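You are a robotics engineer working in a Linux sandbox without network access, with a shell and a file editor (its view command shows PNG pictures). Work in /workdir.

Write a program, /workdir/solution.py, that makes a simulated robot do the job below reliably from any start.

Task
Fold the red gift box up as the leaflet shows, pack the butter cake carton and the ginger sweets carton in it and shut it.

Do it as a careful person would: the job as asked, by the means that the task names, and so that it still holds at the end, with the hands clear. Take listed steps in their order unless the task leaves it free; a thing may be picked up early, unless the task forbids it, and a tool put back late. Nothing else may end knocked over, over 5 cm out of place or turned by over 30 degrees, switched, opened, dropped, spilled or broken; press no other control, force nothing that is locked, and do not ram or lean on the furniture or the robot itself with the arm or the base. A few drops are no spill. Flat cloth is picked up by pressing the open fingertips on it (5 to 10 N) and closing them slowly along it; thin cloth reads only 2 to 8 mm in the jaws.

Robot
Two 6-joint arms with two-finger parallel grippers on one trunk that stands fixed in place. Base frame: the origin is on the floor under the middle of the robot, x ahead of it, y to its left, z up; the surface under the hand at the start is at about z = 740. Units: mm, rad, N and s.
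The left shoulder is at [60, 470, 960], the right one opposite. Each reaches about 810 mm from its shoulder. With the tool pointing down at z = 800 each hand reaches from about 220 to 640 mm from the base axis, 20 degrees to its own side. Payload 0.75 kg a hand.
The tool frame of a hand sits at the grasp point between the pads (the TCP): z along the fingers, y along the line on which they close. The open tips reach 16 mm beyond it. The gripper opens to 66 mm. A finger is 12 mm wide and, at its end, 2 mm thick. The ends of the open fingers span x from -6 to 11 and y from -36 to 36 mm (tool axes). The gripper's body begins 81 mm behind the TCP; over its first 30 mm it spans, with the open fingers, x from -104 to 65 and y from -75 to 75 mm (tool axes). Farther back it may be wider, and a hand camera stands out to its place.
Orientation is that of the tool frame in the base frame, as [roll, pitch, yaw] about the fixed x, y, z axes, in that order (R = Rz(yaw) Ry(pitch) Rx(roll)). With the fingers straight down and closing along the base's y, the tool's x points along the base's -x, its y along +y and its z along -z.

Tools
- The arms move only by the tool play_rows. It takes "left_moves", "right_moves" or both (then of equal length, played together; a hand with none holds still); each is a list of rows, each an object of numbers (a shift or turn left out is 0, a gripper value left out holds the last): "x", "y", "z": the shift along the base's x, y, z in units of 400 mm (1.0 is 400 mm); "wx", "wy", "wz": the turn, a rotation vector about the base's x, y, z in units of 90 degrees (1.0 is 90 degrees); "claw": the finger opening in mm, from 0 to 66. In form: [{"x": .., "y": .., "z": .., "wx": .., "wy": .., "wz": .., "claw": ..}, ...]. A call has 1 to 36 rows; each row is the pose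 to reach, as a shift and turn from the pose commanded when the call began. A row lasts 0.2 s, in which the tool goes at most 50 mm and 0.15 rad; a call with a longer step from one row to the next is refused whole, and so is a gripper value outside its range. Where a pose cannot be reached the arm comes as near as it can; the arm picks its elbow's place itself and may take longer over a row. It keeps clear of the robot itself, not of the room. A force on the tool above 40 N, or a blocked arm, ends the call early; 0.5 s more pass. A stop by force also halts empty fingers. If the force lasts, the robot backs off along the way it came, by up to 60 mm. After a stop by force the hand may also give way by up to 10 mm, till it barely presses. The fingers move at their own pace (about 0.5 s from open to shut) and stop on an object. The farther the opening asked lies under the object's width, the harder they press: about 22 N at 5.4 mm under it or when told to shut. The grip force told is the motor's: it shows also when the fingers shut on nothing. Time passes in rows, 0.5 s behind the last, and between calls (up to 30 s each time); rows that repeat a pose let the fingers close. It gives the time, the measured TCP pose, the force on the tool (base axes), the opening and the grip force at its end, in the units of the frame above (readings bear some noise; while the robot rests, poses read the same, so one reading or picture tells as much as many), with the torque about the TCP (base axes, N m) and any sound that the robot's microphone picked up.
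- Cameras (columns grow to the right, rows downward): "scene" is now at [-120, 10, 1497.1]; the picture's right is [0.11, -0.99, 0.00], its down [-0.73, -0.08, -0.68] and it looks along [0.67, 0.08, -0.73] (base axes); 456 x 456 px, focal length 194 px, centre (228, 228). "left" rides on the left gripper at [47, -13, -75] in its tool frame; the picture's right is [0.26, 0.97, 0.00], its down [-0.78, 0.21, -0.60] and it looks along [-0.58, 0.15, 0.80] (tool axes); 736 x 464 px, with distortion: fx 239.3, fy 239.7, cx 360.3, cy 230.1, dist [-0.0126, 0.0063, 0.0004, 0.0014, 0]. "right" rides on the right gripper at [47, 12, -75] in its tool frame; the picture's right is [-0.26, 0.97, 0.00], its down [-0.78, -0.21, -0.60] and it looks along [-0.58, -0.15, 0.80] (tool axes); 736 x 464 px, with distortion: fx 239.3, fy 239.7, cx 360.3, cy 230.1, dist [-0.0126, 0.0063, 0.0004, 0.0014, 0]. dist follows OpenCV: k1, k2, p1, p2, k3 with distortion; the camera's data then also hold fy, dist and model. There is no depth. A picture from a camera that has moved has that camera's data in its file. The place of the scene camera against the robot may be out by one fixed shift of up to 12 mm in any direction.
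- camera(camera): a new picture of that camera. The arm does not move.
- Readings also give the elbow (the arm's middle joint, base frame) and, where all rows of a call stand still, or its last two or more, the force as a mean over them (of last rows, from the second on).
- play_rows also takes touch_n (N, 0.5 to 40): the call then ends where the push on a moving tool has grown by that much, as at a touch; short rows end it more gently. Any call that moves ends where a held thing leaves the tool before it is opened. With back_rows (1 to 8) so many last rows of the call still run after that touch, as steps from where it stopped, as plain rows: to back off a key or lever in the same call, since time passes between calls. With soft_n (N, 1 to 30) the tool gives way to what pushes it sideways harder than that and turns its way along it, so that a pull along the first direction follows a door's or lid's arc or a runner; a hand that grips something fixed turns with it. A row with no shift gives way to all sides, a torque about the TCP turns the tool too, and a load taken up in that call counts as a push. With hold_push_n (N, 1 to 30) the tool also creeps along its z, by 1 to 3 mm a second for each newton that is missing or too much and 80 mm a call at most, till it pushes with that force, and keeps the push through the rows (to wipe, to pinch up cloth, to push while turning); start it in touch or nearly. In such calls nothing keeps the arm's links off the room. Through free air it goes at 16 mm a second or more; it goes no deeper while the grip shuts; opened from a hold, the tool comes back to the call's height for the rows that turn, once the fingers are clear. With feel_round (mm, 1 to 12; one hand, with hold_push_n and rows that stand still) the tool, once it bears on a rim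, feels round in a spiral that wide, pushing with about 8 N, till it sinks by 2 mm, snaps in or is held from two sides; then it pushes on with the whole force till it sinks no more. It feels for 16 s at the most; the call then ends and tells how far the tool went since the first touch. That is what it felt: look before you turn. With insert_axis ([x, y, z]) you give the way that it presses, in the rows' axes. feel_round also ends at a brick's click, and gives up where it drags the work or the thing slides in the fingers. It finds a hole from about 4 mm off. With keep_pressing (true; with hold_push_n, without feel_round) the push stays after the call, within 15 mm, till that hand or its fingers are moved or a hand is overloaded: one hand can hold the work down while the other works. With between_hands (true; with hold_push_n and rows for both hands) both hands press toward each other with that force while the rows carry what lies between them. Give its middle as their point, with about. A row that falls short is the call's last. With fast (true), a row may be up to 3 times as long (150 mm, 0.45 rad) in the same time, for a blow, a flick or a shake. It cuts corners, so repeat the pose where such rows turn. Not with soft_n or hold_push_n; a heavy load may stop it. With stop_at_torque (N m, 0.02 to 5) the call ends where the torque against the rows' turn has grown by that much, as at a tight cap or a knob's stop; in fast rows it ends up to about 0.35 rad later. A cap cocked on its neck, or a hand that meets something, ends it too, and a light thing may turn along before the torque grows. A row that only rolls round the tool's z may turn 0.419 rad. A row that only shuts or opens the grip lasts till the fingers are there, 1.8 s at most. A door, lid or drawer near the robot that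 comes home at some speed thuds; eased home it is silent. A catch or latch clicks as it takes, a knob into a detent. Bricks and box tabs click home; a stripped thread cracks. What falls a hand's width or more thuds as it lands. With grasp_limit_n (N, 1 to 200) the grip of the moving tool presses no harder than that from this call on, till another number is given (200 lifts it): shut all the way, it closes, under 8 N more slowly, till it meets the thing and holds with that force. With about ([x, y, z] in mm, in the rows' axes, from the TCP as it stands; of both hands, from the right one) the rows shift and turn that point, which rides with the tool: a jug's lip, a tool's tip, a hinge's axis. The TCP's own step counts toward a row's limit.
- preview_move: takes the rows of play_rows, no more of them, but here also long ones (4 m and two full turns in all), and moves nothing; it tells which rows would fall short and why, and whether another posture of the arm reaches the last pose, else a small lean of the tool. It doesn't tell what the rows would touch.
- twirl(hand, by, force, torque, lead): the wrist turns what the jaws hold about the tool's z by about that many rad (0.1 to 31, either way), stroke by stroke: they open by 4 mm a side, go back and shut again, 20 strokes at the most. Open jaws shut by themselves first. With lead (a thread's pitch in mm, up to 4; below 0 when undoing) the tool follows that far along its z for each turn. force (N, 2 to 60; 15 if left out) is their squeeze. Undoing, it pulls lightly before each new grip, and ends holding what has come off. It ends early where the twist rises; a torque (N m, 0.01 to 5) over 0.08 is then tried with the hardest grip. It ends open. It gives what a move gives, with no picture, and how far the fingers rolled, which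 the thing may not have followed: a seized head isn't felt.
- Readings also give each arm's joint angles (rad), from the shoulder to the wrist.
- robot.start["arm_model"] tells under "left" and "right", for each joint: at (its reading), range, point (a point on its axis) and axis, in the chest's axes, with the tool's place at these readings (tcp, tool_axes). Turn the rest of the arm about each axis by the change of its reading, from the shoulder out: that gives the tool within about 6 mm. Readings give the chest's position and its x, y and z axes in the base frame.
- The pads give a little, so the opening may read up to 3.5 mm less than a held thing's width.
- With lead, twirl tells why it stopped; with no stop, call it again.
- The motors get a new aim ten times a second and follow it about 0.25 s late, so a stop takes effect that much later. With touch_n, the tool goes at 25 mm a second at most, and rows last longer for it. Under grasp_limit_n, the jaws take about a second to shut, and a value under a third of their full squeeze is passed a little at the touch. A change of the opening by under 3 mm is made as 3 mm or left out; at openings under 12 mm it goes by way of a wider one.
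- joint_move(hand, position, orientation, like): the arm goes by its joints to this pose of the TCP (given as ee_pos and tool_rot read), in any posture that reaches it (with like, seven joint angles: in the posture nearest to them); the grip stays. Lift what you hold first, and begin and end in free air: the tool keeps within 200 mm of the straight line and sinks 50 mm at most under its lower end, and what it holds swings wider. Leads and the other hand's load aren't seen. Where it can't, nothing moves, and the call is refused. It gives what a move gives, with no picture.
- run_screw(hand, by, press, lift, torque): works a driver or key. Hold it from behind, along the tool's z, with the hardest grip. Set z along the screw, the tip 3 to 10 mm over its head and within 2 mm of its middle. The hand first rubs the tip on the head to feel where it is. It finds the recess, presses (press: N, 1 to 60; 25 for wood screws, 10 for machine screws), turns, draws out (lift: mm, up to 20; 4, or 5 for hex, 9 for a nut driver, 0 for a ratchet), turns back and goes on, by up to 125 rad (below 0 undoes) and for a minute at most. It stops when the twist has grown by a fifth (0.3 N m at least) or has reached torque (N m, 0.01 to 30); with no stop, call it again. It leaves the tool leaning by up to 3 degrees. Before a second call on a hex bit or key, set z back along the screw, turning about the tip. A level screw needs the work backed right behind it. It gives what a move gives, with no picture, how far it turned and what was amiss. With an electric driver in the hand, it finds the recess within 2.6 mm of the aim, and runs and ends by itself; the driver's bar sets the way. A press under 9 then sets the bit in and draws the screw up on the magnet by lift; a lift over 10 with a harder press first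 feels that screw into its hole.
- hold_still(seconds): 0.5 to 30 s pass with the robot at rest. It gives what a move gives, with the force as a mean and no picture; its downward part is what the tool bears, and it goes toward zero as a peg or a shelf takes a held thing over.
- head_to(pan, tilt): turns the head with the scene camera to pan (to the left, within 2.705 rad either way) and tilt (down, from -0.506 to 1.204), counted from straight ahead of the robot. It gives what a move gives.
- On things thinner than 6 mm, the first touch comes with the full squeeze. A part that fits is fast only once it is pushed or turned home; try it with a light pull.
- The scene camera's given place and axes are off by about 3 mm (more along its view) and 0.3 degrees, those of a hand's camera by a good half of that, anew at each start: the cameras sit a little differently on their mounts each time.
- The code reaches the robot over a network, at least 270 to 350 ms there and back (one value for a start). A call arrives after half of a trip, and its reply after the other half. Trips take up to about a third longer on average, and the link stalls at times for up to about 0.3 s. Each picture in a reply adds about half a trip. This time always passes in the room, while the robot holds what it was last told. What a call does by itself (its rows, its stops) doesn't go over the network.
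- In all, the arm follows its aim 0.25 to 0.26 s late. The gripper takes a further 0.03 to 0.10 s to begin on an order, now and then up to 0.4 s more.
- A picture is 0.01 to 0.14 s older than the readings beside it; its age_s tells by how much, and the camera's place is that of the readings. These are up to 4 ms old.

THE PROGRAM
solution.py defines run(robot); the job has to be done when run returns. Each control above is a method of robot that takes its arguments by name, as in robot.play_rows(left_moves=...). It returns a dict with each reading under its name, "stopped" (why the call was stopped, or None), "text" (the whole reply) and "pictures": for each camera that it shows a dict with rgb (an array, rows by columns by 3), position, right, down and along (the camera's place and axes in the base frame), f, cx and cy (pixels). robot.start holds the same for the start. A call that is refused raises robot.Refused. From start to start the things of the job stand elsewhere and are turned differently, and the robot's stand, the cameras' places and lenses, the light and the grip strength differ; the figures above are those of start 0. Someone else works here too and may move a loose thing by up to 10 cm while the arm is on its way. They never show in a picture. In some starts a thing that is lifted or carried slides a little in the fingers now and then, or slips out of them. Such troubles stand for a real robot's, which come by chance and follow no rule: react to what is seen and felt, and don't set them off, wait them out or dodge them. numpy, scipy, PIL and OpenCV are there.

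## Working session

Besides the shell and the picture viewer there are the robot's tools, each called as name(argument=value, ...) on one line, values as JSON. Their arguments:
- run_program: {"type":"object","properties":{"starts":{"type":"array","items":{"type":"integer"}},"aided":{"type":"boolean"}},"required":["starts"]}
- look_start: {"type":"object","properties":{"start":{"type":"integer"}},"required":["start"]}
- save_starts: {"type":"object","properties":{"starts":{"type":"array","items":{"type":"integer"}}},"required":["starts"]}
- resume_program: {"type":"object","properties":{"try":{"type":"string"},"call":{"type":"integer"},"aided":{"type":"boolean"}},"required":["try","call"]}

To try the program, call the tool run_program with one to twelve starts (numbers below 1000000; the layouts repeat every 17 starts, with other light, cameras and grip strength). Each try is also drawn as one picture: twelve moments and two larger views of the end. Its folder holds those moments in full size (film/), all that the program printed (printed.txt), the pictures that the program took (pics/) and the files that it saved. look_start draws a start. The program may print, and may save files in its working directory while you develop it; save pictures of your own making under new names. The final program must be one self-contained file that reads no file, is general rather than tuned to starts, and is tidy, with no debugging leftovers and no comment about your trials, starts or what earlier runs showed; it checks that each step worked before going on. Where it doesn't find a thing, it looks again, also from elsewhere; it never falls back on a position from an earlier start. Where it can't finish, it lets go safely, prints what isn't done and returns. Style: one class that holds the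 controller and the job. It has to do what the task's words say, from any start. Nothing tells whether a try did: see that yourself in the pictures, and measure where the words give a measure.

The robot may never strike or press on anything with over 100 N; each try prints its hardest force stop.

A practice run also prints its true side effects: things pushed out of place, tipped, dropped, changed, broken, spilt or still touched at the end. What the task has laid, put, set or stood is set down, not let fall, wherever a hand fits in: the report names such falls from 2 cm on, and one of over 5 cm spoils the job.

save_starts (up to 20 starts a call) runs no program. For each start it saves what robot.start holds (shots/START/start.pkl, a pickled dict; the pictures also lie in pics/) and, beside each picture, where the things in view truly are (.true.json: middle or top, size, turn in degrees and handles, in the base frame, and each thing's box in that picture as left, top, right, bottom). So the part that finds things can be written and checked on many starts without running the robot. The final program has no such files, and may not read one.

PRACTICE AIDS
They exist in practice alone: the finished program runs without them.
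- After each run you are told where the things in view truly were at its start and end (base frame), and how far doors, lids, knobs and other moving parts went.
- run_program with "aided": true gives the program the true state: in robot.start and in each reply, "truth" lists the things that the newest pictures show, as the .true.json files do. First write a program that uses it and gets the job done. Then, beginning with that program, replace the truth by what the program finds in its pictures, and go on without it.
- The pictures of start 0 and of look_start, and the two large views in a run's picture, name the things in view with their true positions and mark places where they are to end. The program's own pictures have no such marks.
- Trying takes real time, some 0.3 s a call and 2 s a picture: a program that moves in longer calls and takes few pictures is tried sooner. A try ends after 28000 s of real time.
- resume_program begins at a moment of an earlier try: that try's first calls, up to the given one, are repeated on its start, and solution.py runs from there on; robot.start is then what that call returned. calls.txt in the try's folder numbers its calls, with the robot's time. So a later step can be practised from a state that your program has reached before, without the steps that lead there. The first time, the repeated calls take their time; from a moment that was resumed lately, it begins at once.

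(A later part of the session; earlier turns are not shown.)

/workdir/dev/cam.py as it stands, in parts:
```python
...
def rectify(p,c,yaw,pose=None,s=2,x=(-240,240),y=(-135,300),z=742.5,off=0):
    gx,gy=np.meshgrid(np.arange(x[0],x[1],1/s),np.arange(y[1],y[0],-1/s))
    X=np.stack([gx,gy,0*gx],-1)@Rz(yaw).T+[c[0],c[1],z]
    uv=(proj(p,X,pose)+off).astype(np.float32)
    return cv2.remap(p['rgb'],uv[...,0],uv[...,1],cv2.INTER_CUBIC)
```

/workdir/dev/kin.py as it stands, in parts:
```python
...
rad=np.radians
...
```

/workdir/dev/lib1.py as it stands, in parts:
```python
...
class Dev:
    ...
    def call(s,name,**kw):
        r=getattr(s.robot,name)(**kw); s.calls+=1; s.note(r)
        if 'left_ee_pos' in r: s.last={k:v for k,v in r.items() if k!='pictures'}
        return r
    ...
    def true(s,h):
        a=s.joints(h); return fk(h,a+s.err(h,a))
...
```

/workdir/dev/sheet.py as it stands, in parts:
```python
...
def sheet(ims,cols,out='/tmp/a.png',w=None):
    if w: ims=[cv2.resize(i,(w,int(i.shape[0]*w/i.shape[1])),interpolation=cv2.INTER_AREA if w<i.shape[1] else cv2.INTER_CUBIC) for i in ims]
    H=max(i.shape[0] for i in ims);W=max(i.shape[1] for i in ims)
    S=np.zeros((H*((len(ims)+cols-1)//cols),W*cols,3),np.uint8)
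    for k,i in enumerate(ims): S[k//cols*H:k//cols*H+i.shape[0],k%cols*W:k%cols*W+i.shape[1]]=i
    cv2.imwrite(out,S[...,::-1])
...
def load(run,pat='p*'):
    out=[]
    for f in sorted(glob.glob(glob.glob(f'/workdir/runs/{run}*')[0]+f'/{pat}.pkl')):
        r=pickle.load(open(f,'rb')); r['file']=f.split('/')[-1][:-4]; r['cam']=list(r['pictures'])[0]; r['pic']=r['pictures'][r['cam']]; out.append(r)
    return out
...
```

```bash
cd /workdir; for e in 7 9 11 12 13 14 15 16 30 31; do echo "#e$e"; cat dev/e$e.py | cut -c1-240; echo; done
```

```text
#e7
def cs(a): return np.cos(rad(a)),np.sin(rad(a))
def hold(d,h,x,y,az,tilt=35,roll=0,z0=30,depth=9):
    d.go(**{h:d.P([x,y,z0],az,tilt,roll)})
    d.go(**{h:d.P([x,y,7-depth],az,tilt,roll)},v=8,tag='hold')
def run(robot):
    d=Dev(robot); P=d.P
    d.call('head_to',pan=0,tilt=1.0)
    L=lambda z:P([-120,0,z],0,15,-90); R=lambda z:P([120,0,z],150,15,-30)
    d.go(left=[L(80),L(15)],right=[R(80),R(15)],v=30)
    d.go(left=L(0),right=R(0),v=8)
    d.c=np.array([370,40,740.]); d.B=Rz(rad(-90))
    d.go(left=L(0),right=R(0),v=8,tag='drag')
    d.go(left=L(40),right=R(40),v=12)
    d.frame()
    S=lambda p,t=52,roll=-90,az=0,c=66:P(p,az,t,roll,c,1)
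    d.go(left=S([-160,82,40]),right=P([0,-25,40],90,45,-90))
    hold(d,'right',0,-25,90,45,-90)
    d.frame()
    d.settle(1,left=S([-150,82,10]),v=8); d.pic('left')
    d.go(left=S([-150,82,-1]),v=4)
    d.go(left=S([-135,82,0]),v=4,tag='push')
    d.go(left=[S([-90-45*cs(a)[0],82,2+48*cs(a)[1]]) for a in (10,20,30,40,50)],v=5,tag='lift')
    d.go(left=S([-155,82,45]),v=10,tag='off')
    d.go(left=[S([-155,82,10]),S([-150,82,2])],v=10)
    d.go(left=S([-100,98,2],55),v=6,tag='under')
    d.pic('left')
    def W(a,x,roll=None): return S(on('B',{'B':a},x,101,-2),55+min(a,100)/18,-90+min(a,100) if roll is None else roll)
    d.go(left=[W(10,-98),W(20,-95),W(30,-88)],v=5,tag=30)
    d.go(left=[W(45,-80),W(60,-75)],v=6,tag=60)
    d.go(left=[W(75,-72),W(90,-70)],v=6,tag=90)
    d.go(left=[W(105,-70),W(125,-70,0)],v=6,tag=125)
    d.pic('scene')
    d.go(right=[P([0,-25,20],90,45,-90),P([30,-60,40],90,45,-90),P([190,-60,60],90,30,-90)],tag='holder off')
    d.go(left=[W(135,-70,-10),W(150,-70,-25)],v=5,tag=150)
    d.pic('scene')
    d.go(left=[W(160,-70,-32),W(170,-70,-40)],v=5,tag=170)
    d.pic('scene');d.pic('right')
    d.go(left=[W(150,-70,-25),W(125,-70,0),W(100,-70,0),W(60,-70,0)],v=9,tag='back')
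    d.go(left=W(60,-160,0),v=15,tag='out')
    d.pic('left')

#e9
def run(robot):
    d=Dev(robot); P=d.P; d.frame()
    S=lambda p,t=52,roll=-90,az=0,c=66,F=(0,0,0):P(p,az,t,roll,c,1,F)
    d.go(left=S([-160,82,40]),right=P([50,70,40],130,20,-60))
    hold(d,'right',50,70,130,20,-60)
    d.frame()
    d.go(left=S([-150,80,10]),v=15,quiet=True); d.pic('left')
    d.go(left=[S([-150,80,0]),S([-141,80,0],F=(2,0,0)),S([-141,80,0],F=(4,0,0))],v=4,tag='push')
    A=lambda a:S([-90-49*cs(a)[0],80,49*cs(a)[1]],F=(4*cs(a)[0],0,-4*cs(a)[1]+min(1.5,a/10)))
    d.go(left=[A(a) for a in(5,10,15,20)],v=5,tag='lift')
    d.go(left=[A(a) for a in(25,30,35,40)],v=5,tag='lift')
    d.go(left=S([-155,82,35]),v=10,tag='off')
    if d.ang['lbe']<6: return
    d.go(left=[S([-155,82,10]),S([-150,82,1])],v=10)
    d.go(left=S([-100,98,1],55),v=6,tag='under')
    d.pic('left')
    up(d,'right'); hold(d,'right',0,-25,90,45,-90,N=8); d.frame()
    def W(a,x,roll=None): return S(on('B',{'B':a},x,101,-2),55+min(a,100)/18,-90+min(a,100) if roll is None else roll,F=np.array([0,-cs(a)[1],cs(a)[0]])*(1.5+a/70))
    d.go(left=[W(10,-98),W(20,-95),W(30,-88)],v=5,tag=30)
    d.go(left=[W(45,-80),W(60,-75)],v=6,tag=60)
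    d.go(left=[W(75,-72),W(90,-70)],v=6,tag=90)
    d.go(left=[W(105,-70),W(125,-70,0)],v=6,tag=125)
    d.pic('scene')
    up(d,'right',15); d.go(right=[P([30,-50,40],90,45,-90),P([190,-50,60],90,30,-90)],tag='holder off')
    d.go(left=[W(135,-70,-10),W(150,-70,-25)],v=5,tag=150)
    d.pic('scene')
    d.go(left=[W(160,-70,-32),W(170,-70,-40)],v=5,tag=170)
    d.pic('scene')
    d.go(left=[g[:4] for g in(W(150,-70,-25),W(125,-70,0),W(100,-70,0),W(60,-70,0))],v=9,tag='back')
    d.go(left=W(60,-160,0)[:4],v=15,tag='out')
    d.pic('left')

#e11
def run(robot):
    d=Dev(robot); P=d.P; d.frame()
    S=lambda p,t=52,roll=-90,az=0,c=66,F=(0,0,0):P(p,az,t,roll,c,1,F)
    hold(d,'right',30,42,130,25,-110); d.frame()
    d.go(left=S([-110,108,1],60),v=6,tag='back')
    d.go(left=[S([-95,108,0],60,F=(1,0,-1)),S([-85,108,0],60,F=(4,0,0))],v=4,tag='wedge')
    d.go(left=S([-73,108,0],60,F=(5,0,1)),v=4,tag='wedge'); d.pic('left')
    up(d,'right',25); hold(d,'right',-30,-22,100,35,-170); d.frame()
    def W(a,N=1,x=-73): return S(on('B',{'B':a},x,108,-2),60+min(a,90)/18,-90+min(a,95),c=66-min(a,90)/3,F=np.array([0,-cs(a)[1],cs(a)[0]])*(2+a/40)*N)
    d.go(left=[W(10),W(20),W(30)],v=5,tag=30)
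    d.go(left=[W(45),W(60)],v=6,tag=60)
    d.go(left=[W(75),W(90)],v=6,tag=90)
    d.go(left=[W(105),W(118)],v=6,tag=118)
    d.pic('scene')
    d.go(left=[W(a,0) for a in(100,80,60,45)],v=9,tag='release')
    d.go(left=W(45,0,-155),tag='out'); b=d.ang['B']
    if b<35: return
    def V(a,N=1,x=-74,off=6):
        i=lambda v:np.interp(a,[45,70,90,120,150,170],v)
        return P(on('B',{'B':a},x,108,-off),i([-15,-22,-28,-25,-15,-10]),i([64,62,58,50,45,40]),i([-120,-105,-90,-80,-70,-70]),F=np.array([0,-cs(a)[1],cs(a)[0]])*(2+a/40)*N)
    d.go(left=V(b,0,-150,14)); d.go(left=V(b,0,off=12),tag='in'); d.pic('scene')
    d.go(left=[V(b+10,.5),V(b+20),V(90)],v=6,tag=90)
    d.go(left=[V(105),V(122)],v=6,tag=122); d.pic('scene')

#e12
def run(robot):
    d=Dev(robot); P=d.P
    d.go(left=P([-77,111,1.5],0,60,-90,66,1),tag='relax')
    up(d,'right',20); hold(d,'right',-15,-33,90,15,-180,c=60); d.frame()
    K=[(10,0,60,-90),(30,0,64,-60),(60,-12,68,-25),(80,-30,68,-8),(100,-40,66,0),(122,-50,62,0),(150,-55,55,0),(170,-55,47,0)]
    def W(a,N=1,x=-75,c=66): return P(on('B',{'B':a},x,105,-np.interp(a,[100,150],[2,6])),*kf(K,a),c,1,F=np.array([0,-cs(a)[1],cs(a)[0]])*(2+a/35)*N)
    d.go(left=[W(10),W(20),W(30)],v=6,tag=30)
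    d.go(left=[W(45),W(60),W(80)],v=8,tag=80)
    d.go(left=[W(80,c=c) for c in(40,20,13,13,13)],tag='flatten')
    d.c=d.c+[22,0,0]
    d.go(left=W(80,c=13),right=HP(d,'right',-15,-33,90,33,-180,60,10),v=5,tag='drag'); d.frame()
    d.go(left=[W(80,c=c) for c in(40,66)],tag='open')
    d.go(left=[W(90),W(105),W(122)],v=6,tag=122)
    d.go(left=[W(135),W(150)],v=5,tag=150)
    d.pic('scene')
    d.go(left=[W(160),W(170)],v=5,tag=170)
    d.pic('scene');d.pic('left')
    d.go(left=[W(a,0) for a in(150,125,100,75)],v=9,tag='back')
    d.go(left=W(75,0,-160),v=15,tag='out')
    up(d,'right',40)
    d.pic('scene');d.pic('left');d.pic('right')

#e13
def run(robot):
    d=Dev(robot); P=d.P
    K=[(10,0,60,-90),(30,0,64,-60),(60,-12,68,-25),(80,-30,68,-8),(100,-40,66,0),(122,-50,62,0),(150,-55,55,0),(170,-55,47,0)]
    def W(a,N=0,x=-75,c=66): return P(on('B',{'B':a},x,108,-np.interp(a,[100,150],[2,6])),*kf(K,a),c,1,F=np.array([0,-cs(a)[1],cs(a)[0]])*N)
    d.go(left=[W(135,9)],v=5,tag=135)
    d.go(left=[W(142,12)],v=5,tag=142)
    d.go(left=[W(150,15)],v=5,tag=150)
    d.go(left=[W(160,17)],v=5,tag=160)
    d.pic('left')
    d.go(left=[W(168,19)],v=5,tag=168)
    d.pic('right');d.pic('left')
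    d.go(left=[W(160,8)]+[W(a,0) for a in(150,125,100,75)],v=9,tag='back')
    d.go(left=W(75,0,-160),v=15,tag='out')
    up(d,'right',40)

#e14
def run(robot):
    d=Dev(robot); P=d.P; d.frame()
    def W(a,ins=0,Fr=0,Ft=0,x=-40,dr=0,dz=0):
        az=np.interp(a,[50,110],[90,40]); t=np.interp(a,[50,110],[14,25]); c=np.interp(a,[80,120],[66,30]); co,si=cs(a)
        E=on('F',{'F':a},x,-119.5-dr,-1.5); u=aim(90,14)[:,2] if a<76 else np.array([0,co,-si])
        return P(E+ins*u+[0,0,dz],az,t,az-180,c,1,F=Fr*np.array([0,co,-si])+Ft*np.array([0,si,co]))
    d.go(right=HP(d,'right',52,22,107,3,-180,56,dz=40),quiet=True)
    d.go(left=[P([-170,30,110],-20,50,-30,66,1),P([-120,-80,80],60,14,-90,66,1),W(0,dr=9,dz=25)],v=30,quiet=True)
    hold(d,'right',52,24,107,3,-180,c=56,N=12); d.frame()
    d.go(left=[W(0,dr=9,dz=10),W(0,dr=8),W(0,Fr=3),W(0,Fr=7,dr=-1)],v=4,tag='push')
    d.go(left=[W(a,Fr=7,Ft=min(2.5,a/6),dr=-2) for a in(5,10,15,20)],v=5,tag='lift')
    d.go(left=[W(30,0,6,2.5,dr=-2),W(45,0,4,3),W(60,0,1,3)],v=6,tag='lift')
    d.go(left=[W(70,8,0,3),W(80,14,0,4),W(90,14,0,4.5)],v=6,tag=90)
    d.pic('scene')
    d.go(left=[W(105,14,0,5),W(120,14,0,6)],v=6,tag=120)
    d.go(left=[W(135,14,0,7)],v=6,tag=135)
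    d.go(left=[W(142,14,0,9)],v=6,tag=142)
    d.go(left=[W(148,14,0,11)],v=6,tag=148)
    d.pic('left');d.pic('scene')
    d.go(left=[W(135,14,0,3),W(115,14),W(90,14),W(70,14),W(70,14,dz=40)],v=9,tag='back')
    up(d,'right',70); d.pic('scene')

#e15
def run(robot):
    d=Dev(robot); P=d.P; d.frame()
    def W(a,ins=0,Fr=0,Ft=0,x=-40,dr=0,dz=0):
        az=np.interp(a,[50,110],[90,40]); t=np.interp(a,[50,110],[14,25]); c=np.interp(a,[80,120],[66,30]); co,si=cs(a)
        E=on('F',{'F':a},x,-119.5,-1.5); u=aim(90,14)[:,2] if a<76 else np.array([0,co,-si])
        F=Fr*np.array([0,co,-si])+Ft*np.array([0,si,co]); F[0]=.4*F[1]
        return P(E+ins*u+[0,-dr,dz],az,t,az-180,c,1,F=F)
    hold(d,'right',52,26,107,3,-180,c=56,N=14); d.frame(); a=d.ang['F']
    d.go(left=[W(a,dr=10,dz=50),W(a,15,dr=10)],v=15,quiet=True)
    d.go(left=[W(a,15,1),W(a+8,15,2,1.5),W(45,15,1.5,2.5),W(60,15,1,3)],v=6,tag='lift')
    d.go(left=[W(75,14,0,3.5),W(90,13,0,4)],v=6,tag=90)
    d.go(left=[W(105,12,0,5),W(120,11,0,6)],v=6,tag=120)
    d.go(left=[W(135,10,0,7)],v=6,tag=135)
    d.go(left=[W(142,10,0,9)],v=6,tag=142)
    d.go(left=[W(148,10,0,11)],v=6,tag=148)
    d.pic('left');d.pic('scene')
    d.go(left=[W(135,14,0,3),W(115,14),W(90,14),W(70,14),W(70,14,dz=40)],v=9,tag='back')
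    d.pic('scene')

#e16
def M(h,p,az,t,r,c=0,f=0,F=(0,0,0)):
    m=[-1,1,1]
    return (p,az,t,r,c,f,F) if h=='left' else (np.multiply(p,m),180-az,t,-r,c,-f,np.multiply(F,m))
def ear(d,h,k,K):
    A=dict(d.ang); a0=d.ang[h[0]+k[1:]]
    def W(a,gap=0,N=0,dp=(0,0,0)):
        o=kf(K,a); p,n=against(k,dict(A,**{k:a}),-130,74 if k[1]=='b' else -74,aim(*o),gap=gap); return d.P(*M(h,p+dp,*o,F=n*N))
    go=lambda w,**kw:d.go(**{h:w},**kw)
    go([W(a0,10,dp=(-45,-30 if k[1]=='b' else 0,60)),W(a0,10,dp=(-40,0,10)),W(a0,8)],v=25,quiet=True)
    go([W(a,0,1+a/90) for a in(0,20,40,60,75,90)],v=9,tag=90)
    go([W(a,0,1+a/90) for a in(110,130,150)],v=8,tag=150)
    go([W(a,0,3) for a in(160,168)],v=5,tag=168)
    go([W(a) for a in(150,130,110,90)]+[W(80,5),W(80,5,dp=(-60,0,60))],v=14,tag='out')
def run(robot):
    d=Dev(robot); P=d.P; d.frame()
    d.go(left=[P([-100,-60,110],0,20,-120),P([-180,20,90],-5,50,-15)],v=30,quiet=True)
    ear(d,'left','lbe',[(0,-5,50,-15),(90,10,52,-10),(170,28,53,-5)])
    d.pic('left')
    ear(d,'left','lfe',[(0,15,42,-10),(90,0,34,-20),(170,-25,30,-35)])
    d.pic('left');d.pic('scene')

#e30
def run(robot):
    d=Dev(robot); P=d.P; d.frame(); h='right'
    up(d,'right',80,quiet=True)
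    travel(d,right=[P(*M(h,[-220,0,130],-5,50,-15))]); travel(d,left=[P([-170,30,130],-20,40,-30),HP(d,'left',-55,10,73,3,180,56,dz=100)])
    hold(d,'left',-45,18,73,3,180,c=56,N=12,z0=12); d.frame()
    ear(d,h,'lbe',[(0,-5,50,-15),(90,10,52,-10),(170,28,53,-5)])
    ear(d,h,'lfe',[(0,15,42,-10),(90,0,34,-20),(170,-25,30,-35)])
    E=lambda z,c,N=0:P([90,0,z],180,15,0,c,F=(0,0,-N))
    d.go(right=[E(100,66),E(74,66)],v=20,tag='over')
    d.go(right=[E(64,66,3),E(62,60,4),E(58,48,5)],v=3,tag='a')
    d.go(right=[E(55,36,6),E(52,26,8)],v=3,tag='b')
    d.go(right=[E(50,20,10)]*2,v=3,tag='c'); d.pic('right')

#e31
def run(robot):
    d=Dev(robot); P=d.P; d.frame()
    I=lambda x,z,N,H=0,t=77:P([x,0,z],0,t,0,40,F=(H,0,-N))
    def G(l,tag,v=5):
        d.go(left=l,v=v,quiet=True); A=d.ang
        log(d.calls,tag,[A[k] for k in('lo','lt','li','F','B','lfe','lbe')],on('li',A,-223.4,0)[::2],d.tip('left',d.des['left'][3])[::2],d.state()[:16],d.last['left_gripper_width'])
    def U(x,z,t,N=0,c=None,dx=0):
        c=(x+95.5+dx)/cs(t)[0] if c is None else c; R=d.B@Rx(rad(22))@aim(0,t,-90); o=TIP+[0,-c/2,0]
        return (d.c+d.B@np.array([x,-5,z])-R@o,R,c,o,np.array([0,0,-N]))
    def V(o,a,b,r,t,N=0,dp=(0,0,0)):
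        p,n=against('li',{'lo':o,'lt':a,'li':b},-163.1-r,0,aim(0,t,0),40); return P(p+dp,0,t,0,40,F=N*n)
    up(d,'left',8,quiet=True); d.go(left=[HP(d,'left',-50,5,73,3,180,0,dz=25),HP(d,'left',-72,0,60,10,180,0,dz=70),HP(d,'left',-80,0,60,10,180,0,dz=100)],quiet=True); o=21,8,33
    travel(d,left=[P([-230,0,130],0,50,0,40)])
    d.go(left=[V(*o,25,55,dp=(-45,0,25)),V(*o,25,55,dp=(-12,0,0))],v=25,quiet=True)
    travel(d,right=[HP(d,'right',30,0,107,8,-180,40,dz=90)]); hold(d,'right',30,0,107,8,-180,c=40,N=12,z0=12); d.frame()
    G([V(*o,25,55),V(50,16,40,25,62,1),V(75,17,42,22,70,2),V(95,18,45,22,70,3)],95,10)
    G([V(75,12,38,22,70),V(45,8,33,22,62)],'back',14)
    up(d,'right',90,quiet=True); E=lambda z,c,N=0:P([90,0,z],180,15,0,c,F=(0,0,-N))
    travel(d,right=[E(100,66)]); d.go(right=E(74,66),quiet=True)
    d.go(right=[E(66,66,3),E(63,60,4),E(59,48,5),E(56,36,6),E(53,26,8),E(51,16,10),E(51,16,10)],v=3,tag='press')
    G([V(50,16,40,25,62,1),V(75,17,42,22,70,2),V(88,18,45,18,77,3)],90,10)
    G([I(-76,80,6,2)],6,4)
    G([I(-74,74,12,1)]*2,12,4)
    G([I(-73,68,16,1,62)]*2,16,4)
    G([I(-73,72,4,0,62),I(-85,90,0),I(-135,90,0),P([-165,0,90],0,55,-30,40),U(-150,80,50,c=45)],'lift',14)
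    G([U(-125,78,50,c=45),U(-100,85,50,c=45),U(-75,80,48,1,c=38)],'up',8); G([U(-66,66,28,4)],'on')
    G([U(-65,56,22,6,dx=1),U(-66,48,15,7)],'b',4)
    G([U(-70,42,8,7),U(-75,36,4,6)],'d',4)
    G([U(-80,31,0,5)],'e',4)
    G([U(-85,27,0,5)]*2,'f',4)
    G([U(-90,25,0,10,c=0)]*3,'full')
    G([U(-90,25,0,18,c=0)]*3,'push')
    G([U(-90,25,0,8,c=0),U(-82,25,0,4,c=16),U(-75,25,0,c=30),U(-75,25,0,c=30)],'open')
```

```bash
cd /workdir; ls runs/*/p*.pkl | sed 's/runs.//; s/_start7.p/:/; s/.pkl//' | grep -v '^004' | tr '\n' ' ' | cut -c1-2600
```

```text
003_start0/p01_left 003_start0/p02_left 003_start0/p03_left 003_start0/p04_left 003_start0/p05_left 003_start0/p06_left 003_start0/p07_left 003_start0/p08_scene 005:01_left_w66 005:02_right_w66 005:03_left_w44 005:04_right_w44 005:05_left_w22 005:06_right_w22 005:07_left_w0 005:08_right_w0 005:09_right_side 005:10_right_side 005:11_right_side 005:12_right_side 005:13_right_side 005:14_right_side 005:15_right_side 005:16_right_side 007:004_left 007:017_left 007:018_right 007:028_left 007:029_right 007:042_left 007:043_right 009:058_scene 013:013_left 013:020_left 013:025_scene 013:028_scene 013:030_scene 013:031_right 013:034_left 014:013_left 014:021_left 014:030_scene 014:033_scene 014:035_scene 014:038_left 015:015_left 015:020_left 015:023_left 015:026_left 016:013_left 016:020_left 016:029_scene 016:033_scene 016:035_scene 016:038_left 017:013_left 017:015_left 017:017_left 019:028_scene 019:034_scene 020:028_left 020:037_scene 020:042_scene 020:045_scene 022:037_scene 022:041_scene 022:046_scene 022:048_scene 022:051_scene 023:040_scene 023:042_scene 023:043_left 023:047_scene 023:048_left 023:049_right 024:043_left 024:045_right 024:046_left 026:059_scene 026:064_left 026:065_scene 026:068_scene 027:078_left 027:079_scene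 027:081_scene 028:088_left 028:094_left 028:095_scene 029:105_scene 030:110_scene 030:114_scene 030:115_right 030:118_right 030:120_right 033:122_scene 034:129_left 034:130_scene 038:124_scene 041:131_right 047:132_right 048:136_left 054:182_scene 054:206_scene 054:212_scene 055:181_scene 059:183_scene 059:207_scene 061:252_scene 061:259_scene 061:260_left 061:271_scene 061:272_right 062:280_scene 063:282_scene 063:290_scene 063:293_scene 063:301_scene 064:284_scene 064:289_scene 064:297_scene 
```

```bash
cd /workdir/dev; python3 - <<'E'
from sheet import *
ims=[]
for run,p in (('016','p020*'),('024','p046*'),('028','p094*'),('030','p118*'),('061','p260*'),('061','p272*')):
    ims.append(load(run,p)[0]['pic']['rgb'])
for run,p in (('027','p081*'),('028','p095*'),('059','p183*'),('059','p207*'),('061','p259*'),('061','p271*')):
    p=load(run,p)[0]['pic']; v=np.array([380,0,780])-p['position']; z=v@p['along']; u=int(p['cx']+p['f']*(v@p['right'])/z); w=int(p['cy']+p['f']*(v@p['down'])/z); a=58;b=37
    ims.append(cv2.resize(p['rgb'][w-b:w+b,u-a:u+a],(736,464),interpolation=cv2.INTER_NEAREST))
sheet(ims,3,w=520)
E
```

```text
(no output)
```

View /tmp/a.png

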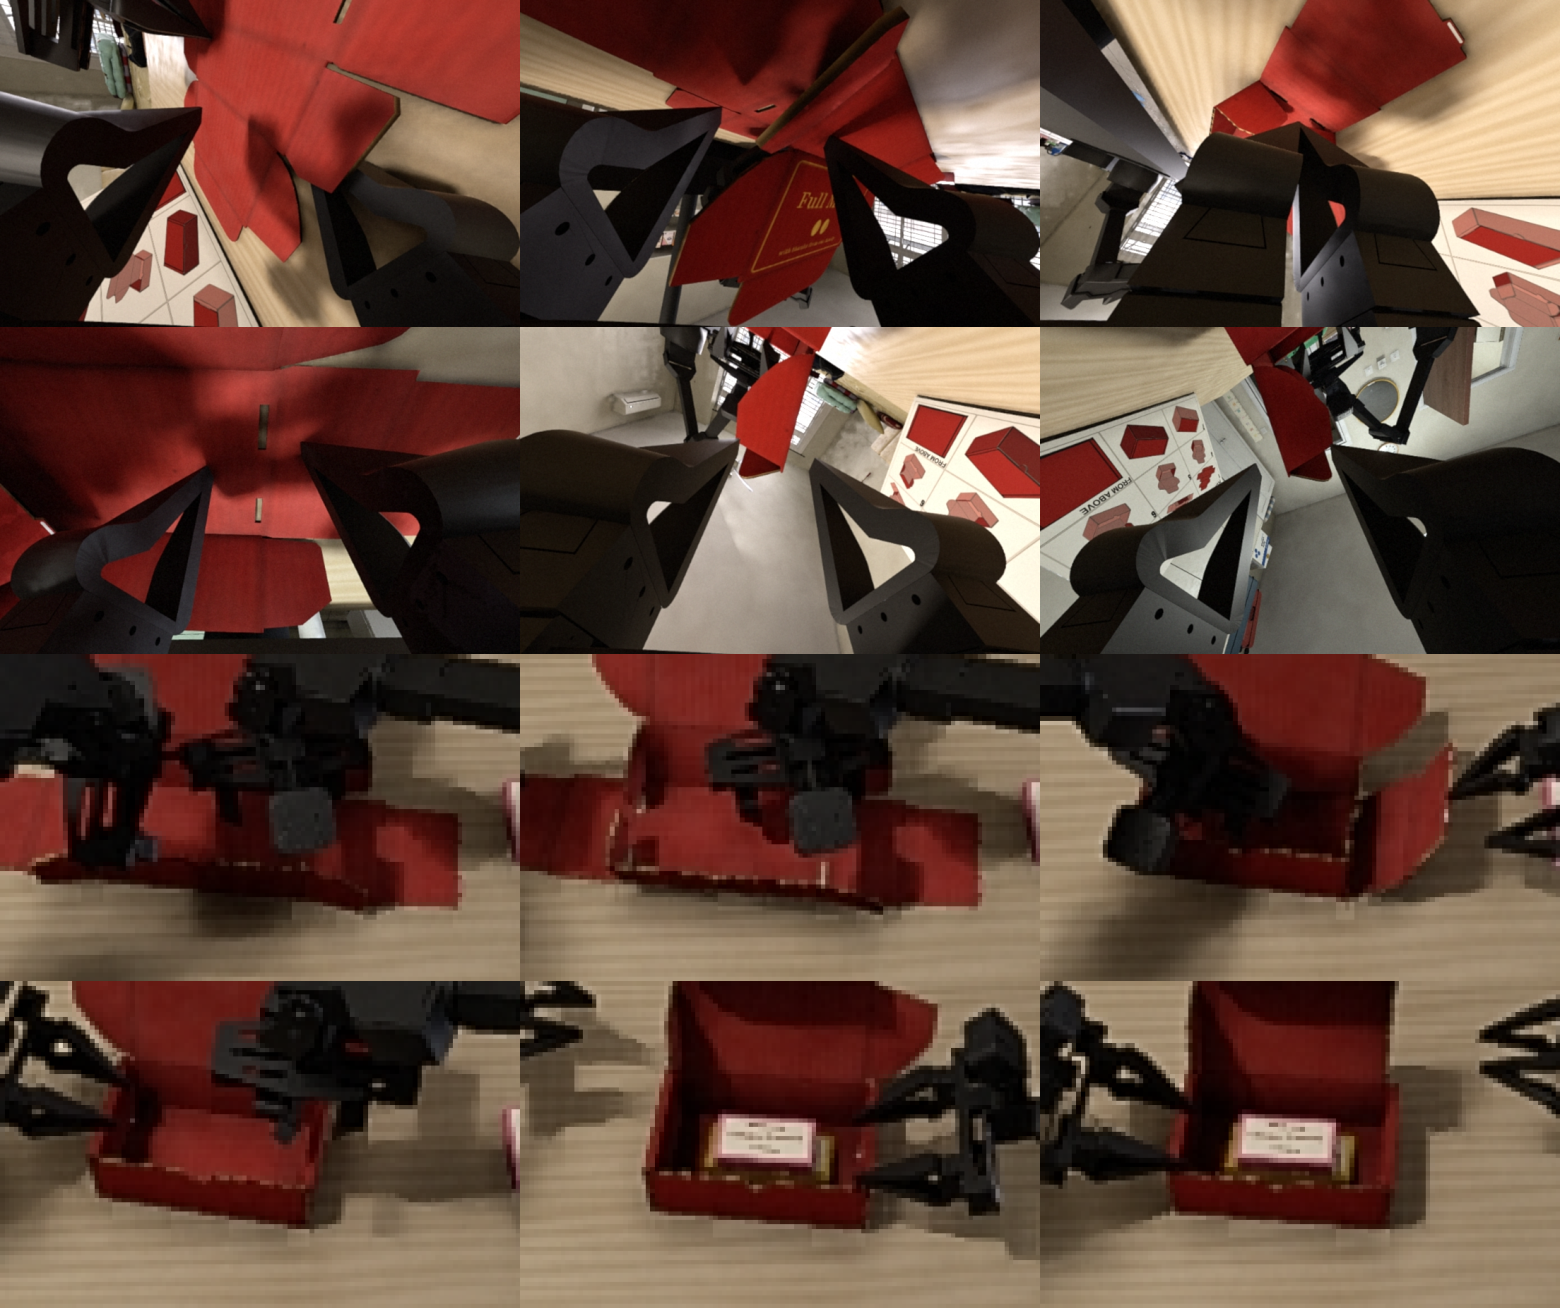

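```bash
cd /workdir/dev; python3 - <<'E'
from sheet import *; from cam import *; import json
ims=[]
for n in range(17):
    s=pickle.load(open(f'../shots/{n}/start.pkl','rb')); p=s['pictures']['scene']
    i=rectify(p,[0,0],rad(-90),s=.3,x=(-620,620),y=(130,850),z=740); cv2.putText(i,str(n),(5,20),0,.7,(255,255,0),2); ims.append(i)
    T={t['name']:t for t in json.load(open(f'../shots/{n}/pics/000_scene.true.json'))['things']}
    if n==0: print([k for k in s.keys()], {k:v for k,v in p.items() if k!='rgb'})
    print(n,np.round(p['position']).astype(int),round(p['f']),np.round(s['left_ee_pos']).astype(int),np.round(s['chest position']).astype(int),end='|')
sheet(ims,4)
E
```

```text
['stopped', 'text', 'time', 'left_ee_pos', 'left_tool_rot', 'left_contact_force', 'left_torque', 'left_gripper_width', 'left_gripper_force', 'left_joint angles', 'left_elbow', 'right_ee_pos', 'right_tool_rot', 'right_contact_force', 'right_torque', 'right_gripper_width', 'right_gripper_force', 'right_joint angles', 'right_elbow', 'chest position', 'chest axes', 'head pan, tilt', 'pictures', 'arm_model'] {'position': array([-120. ,   10. , 1497.1]), 'right': array([ 0.1129, -0.9936,  0.    ]), 'down': array([-0.7296, -0.0829, -0.6789]), 'along': array([ 0.6745,  0.0767, -0.7343]), 'f': 194.3, 'cx': 228.0, 'cy': 228.0, 'age_s': 0.021}
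0 [-120   10 1497] 194 [ 335  115 1000] [  0   0 960]|1 [-124    4 1491] 218 [ 328  134 1049] [  0   0 960]|2 [-139    1 1475] 170 [ 350   56 1026] [  0   0 960]|3 [-118   16 1501] 218 [ 322  323 1002] [  0   0 960]|4 [-122   -1 1494] 187 [338 106 981] [  0   0 960]|5 [-141    3 1474] 234 [ 327  138 1024] [  0   0 960]|6 [-119   15 1500] 186 [348 231 973] [  0   0 960]|7 [-131   16 1484] 222 [ 324  143 1017] [  0   0 960]|8 [-119   -3 1497] 172 [ 290   18 1059] [  0   0 960]|9 [-130   14 1485] 222 [387 311 997] [  0   0 960]|10 [-128   20 1489] 198 [ 361  284 1048] [  0   0 960]|11 [-143    2 1472] 214 [ 406  285 1068] [  0   0 960]|12 [-126    6 1488] 184 [ 383  257 1008] [  0   0 960]|13 [-124   -6 1492] 189 [ 285   54 1064] [  0   0 960]|14 [-138   -5 1476] 226 [334 119 981] [  0   0 960]|15 [-121  -10 1496] 171 [380 174 991] [  0   0 960]|16 [-125  -16 1491] 193 [ 290   14 1068] [  0   0 960]|
```

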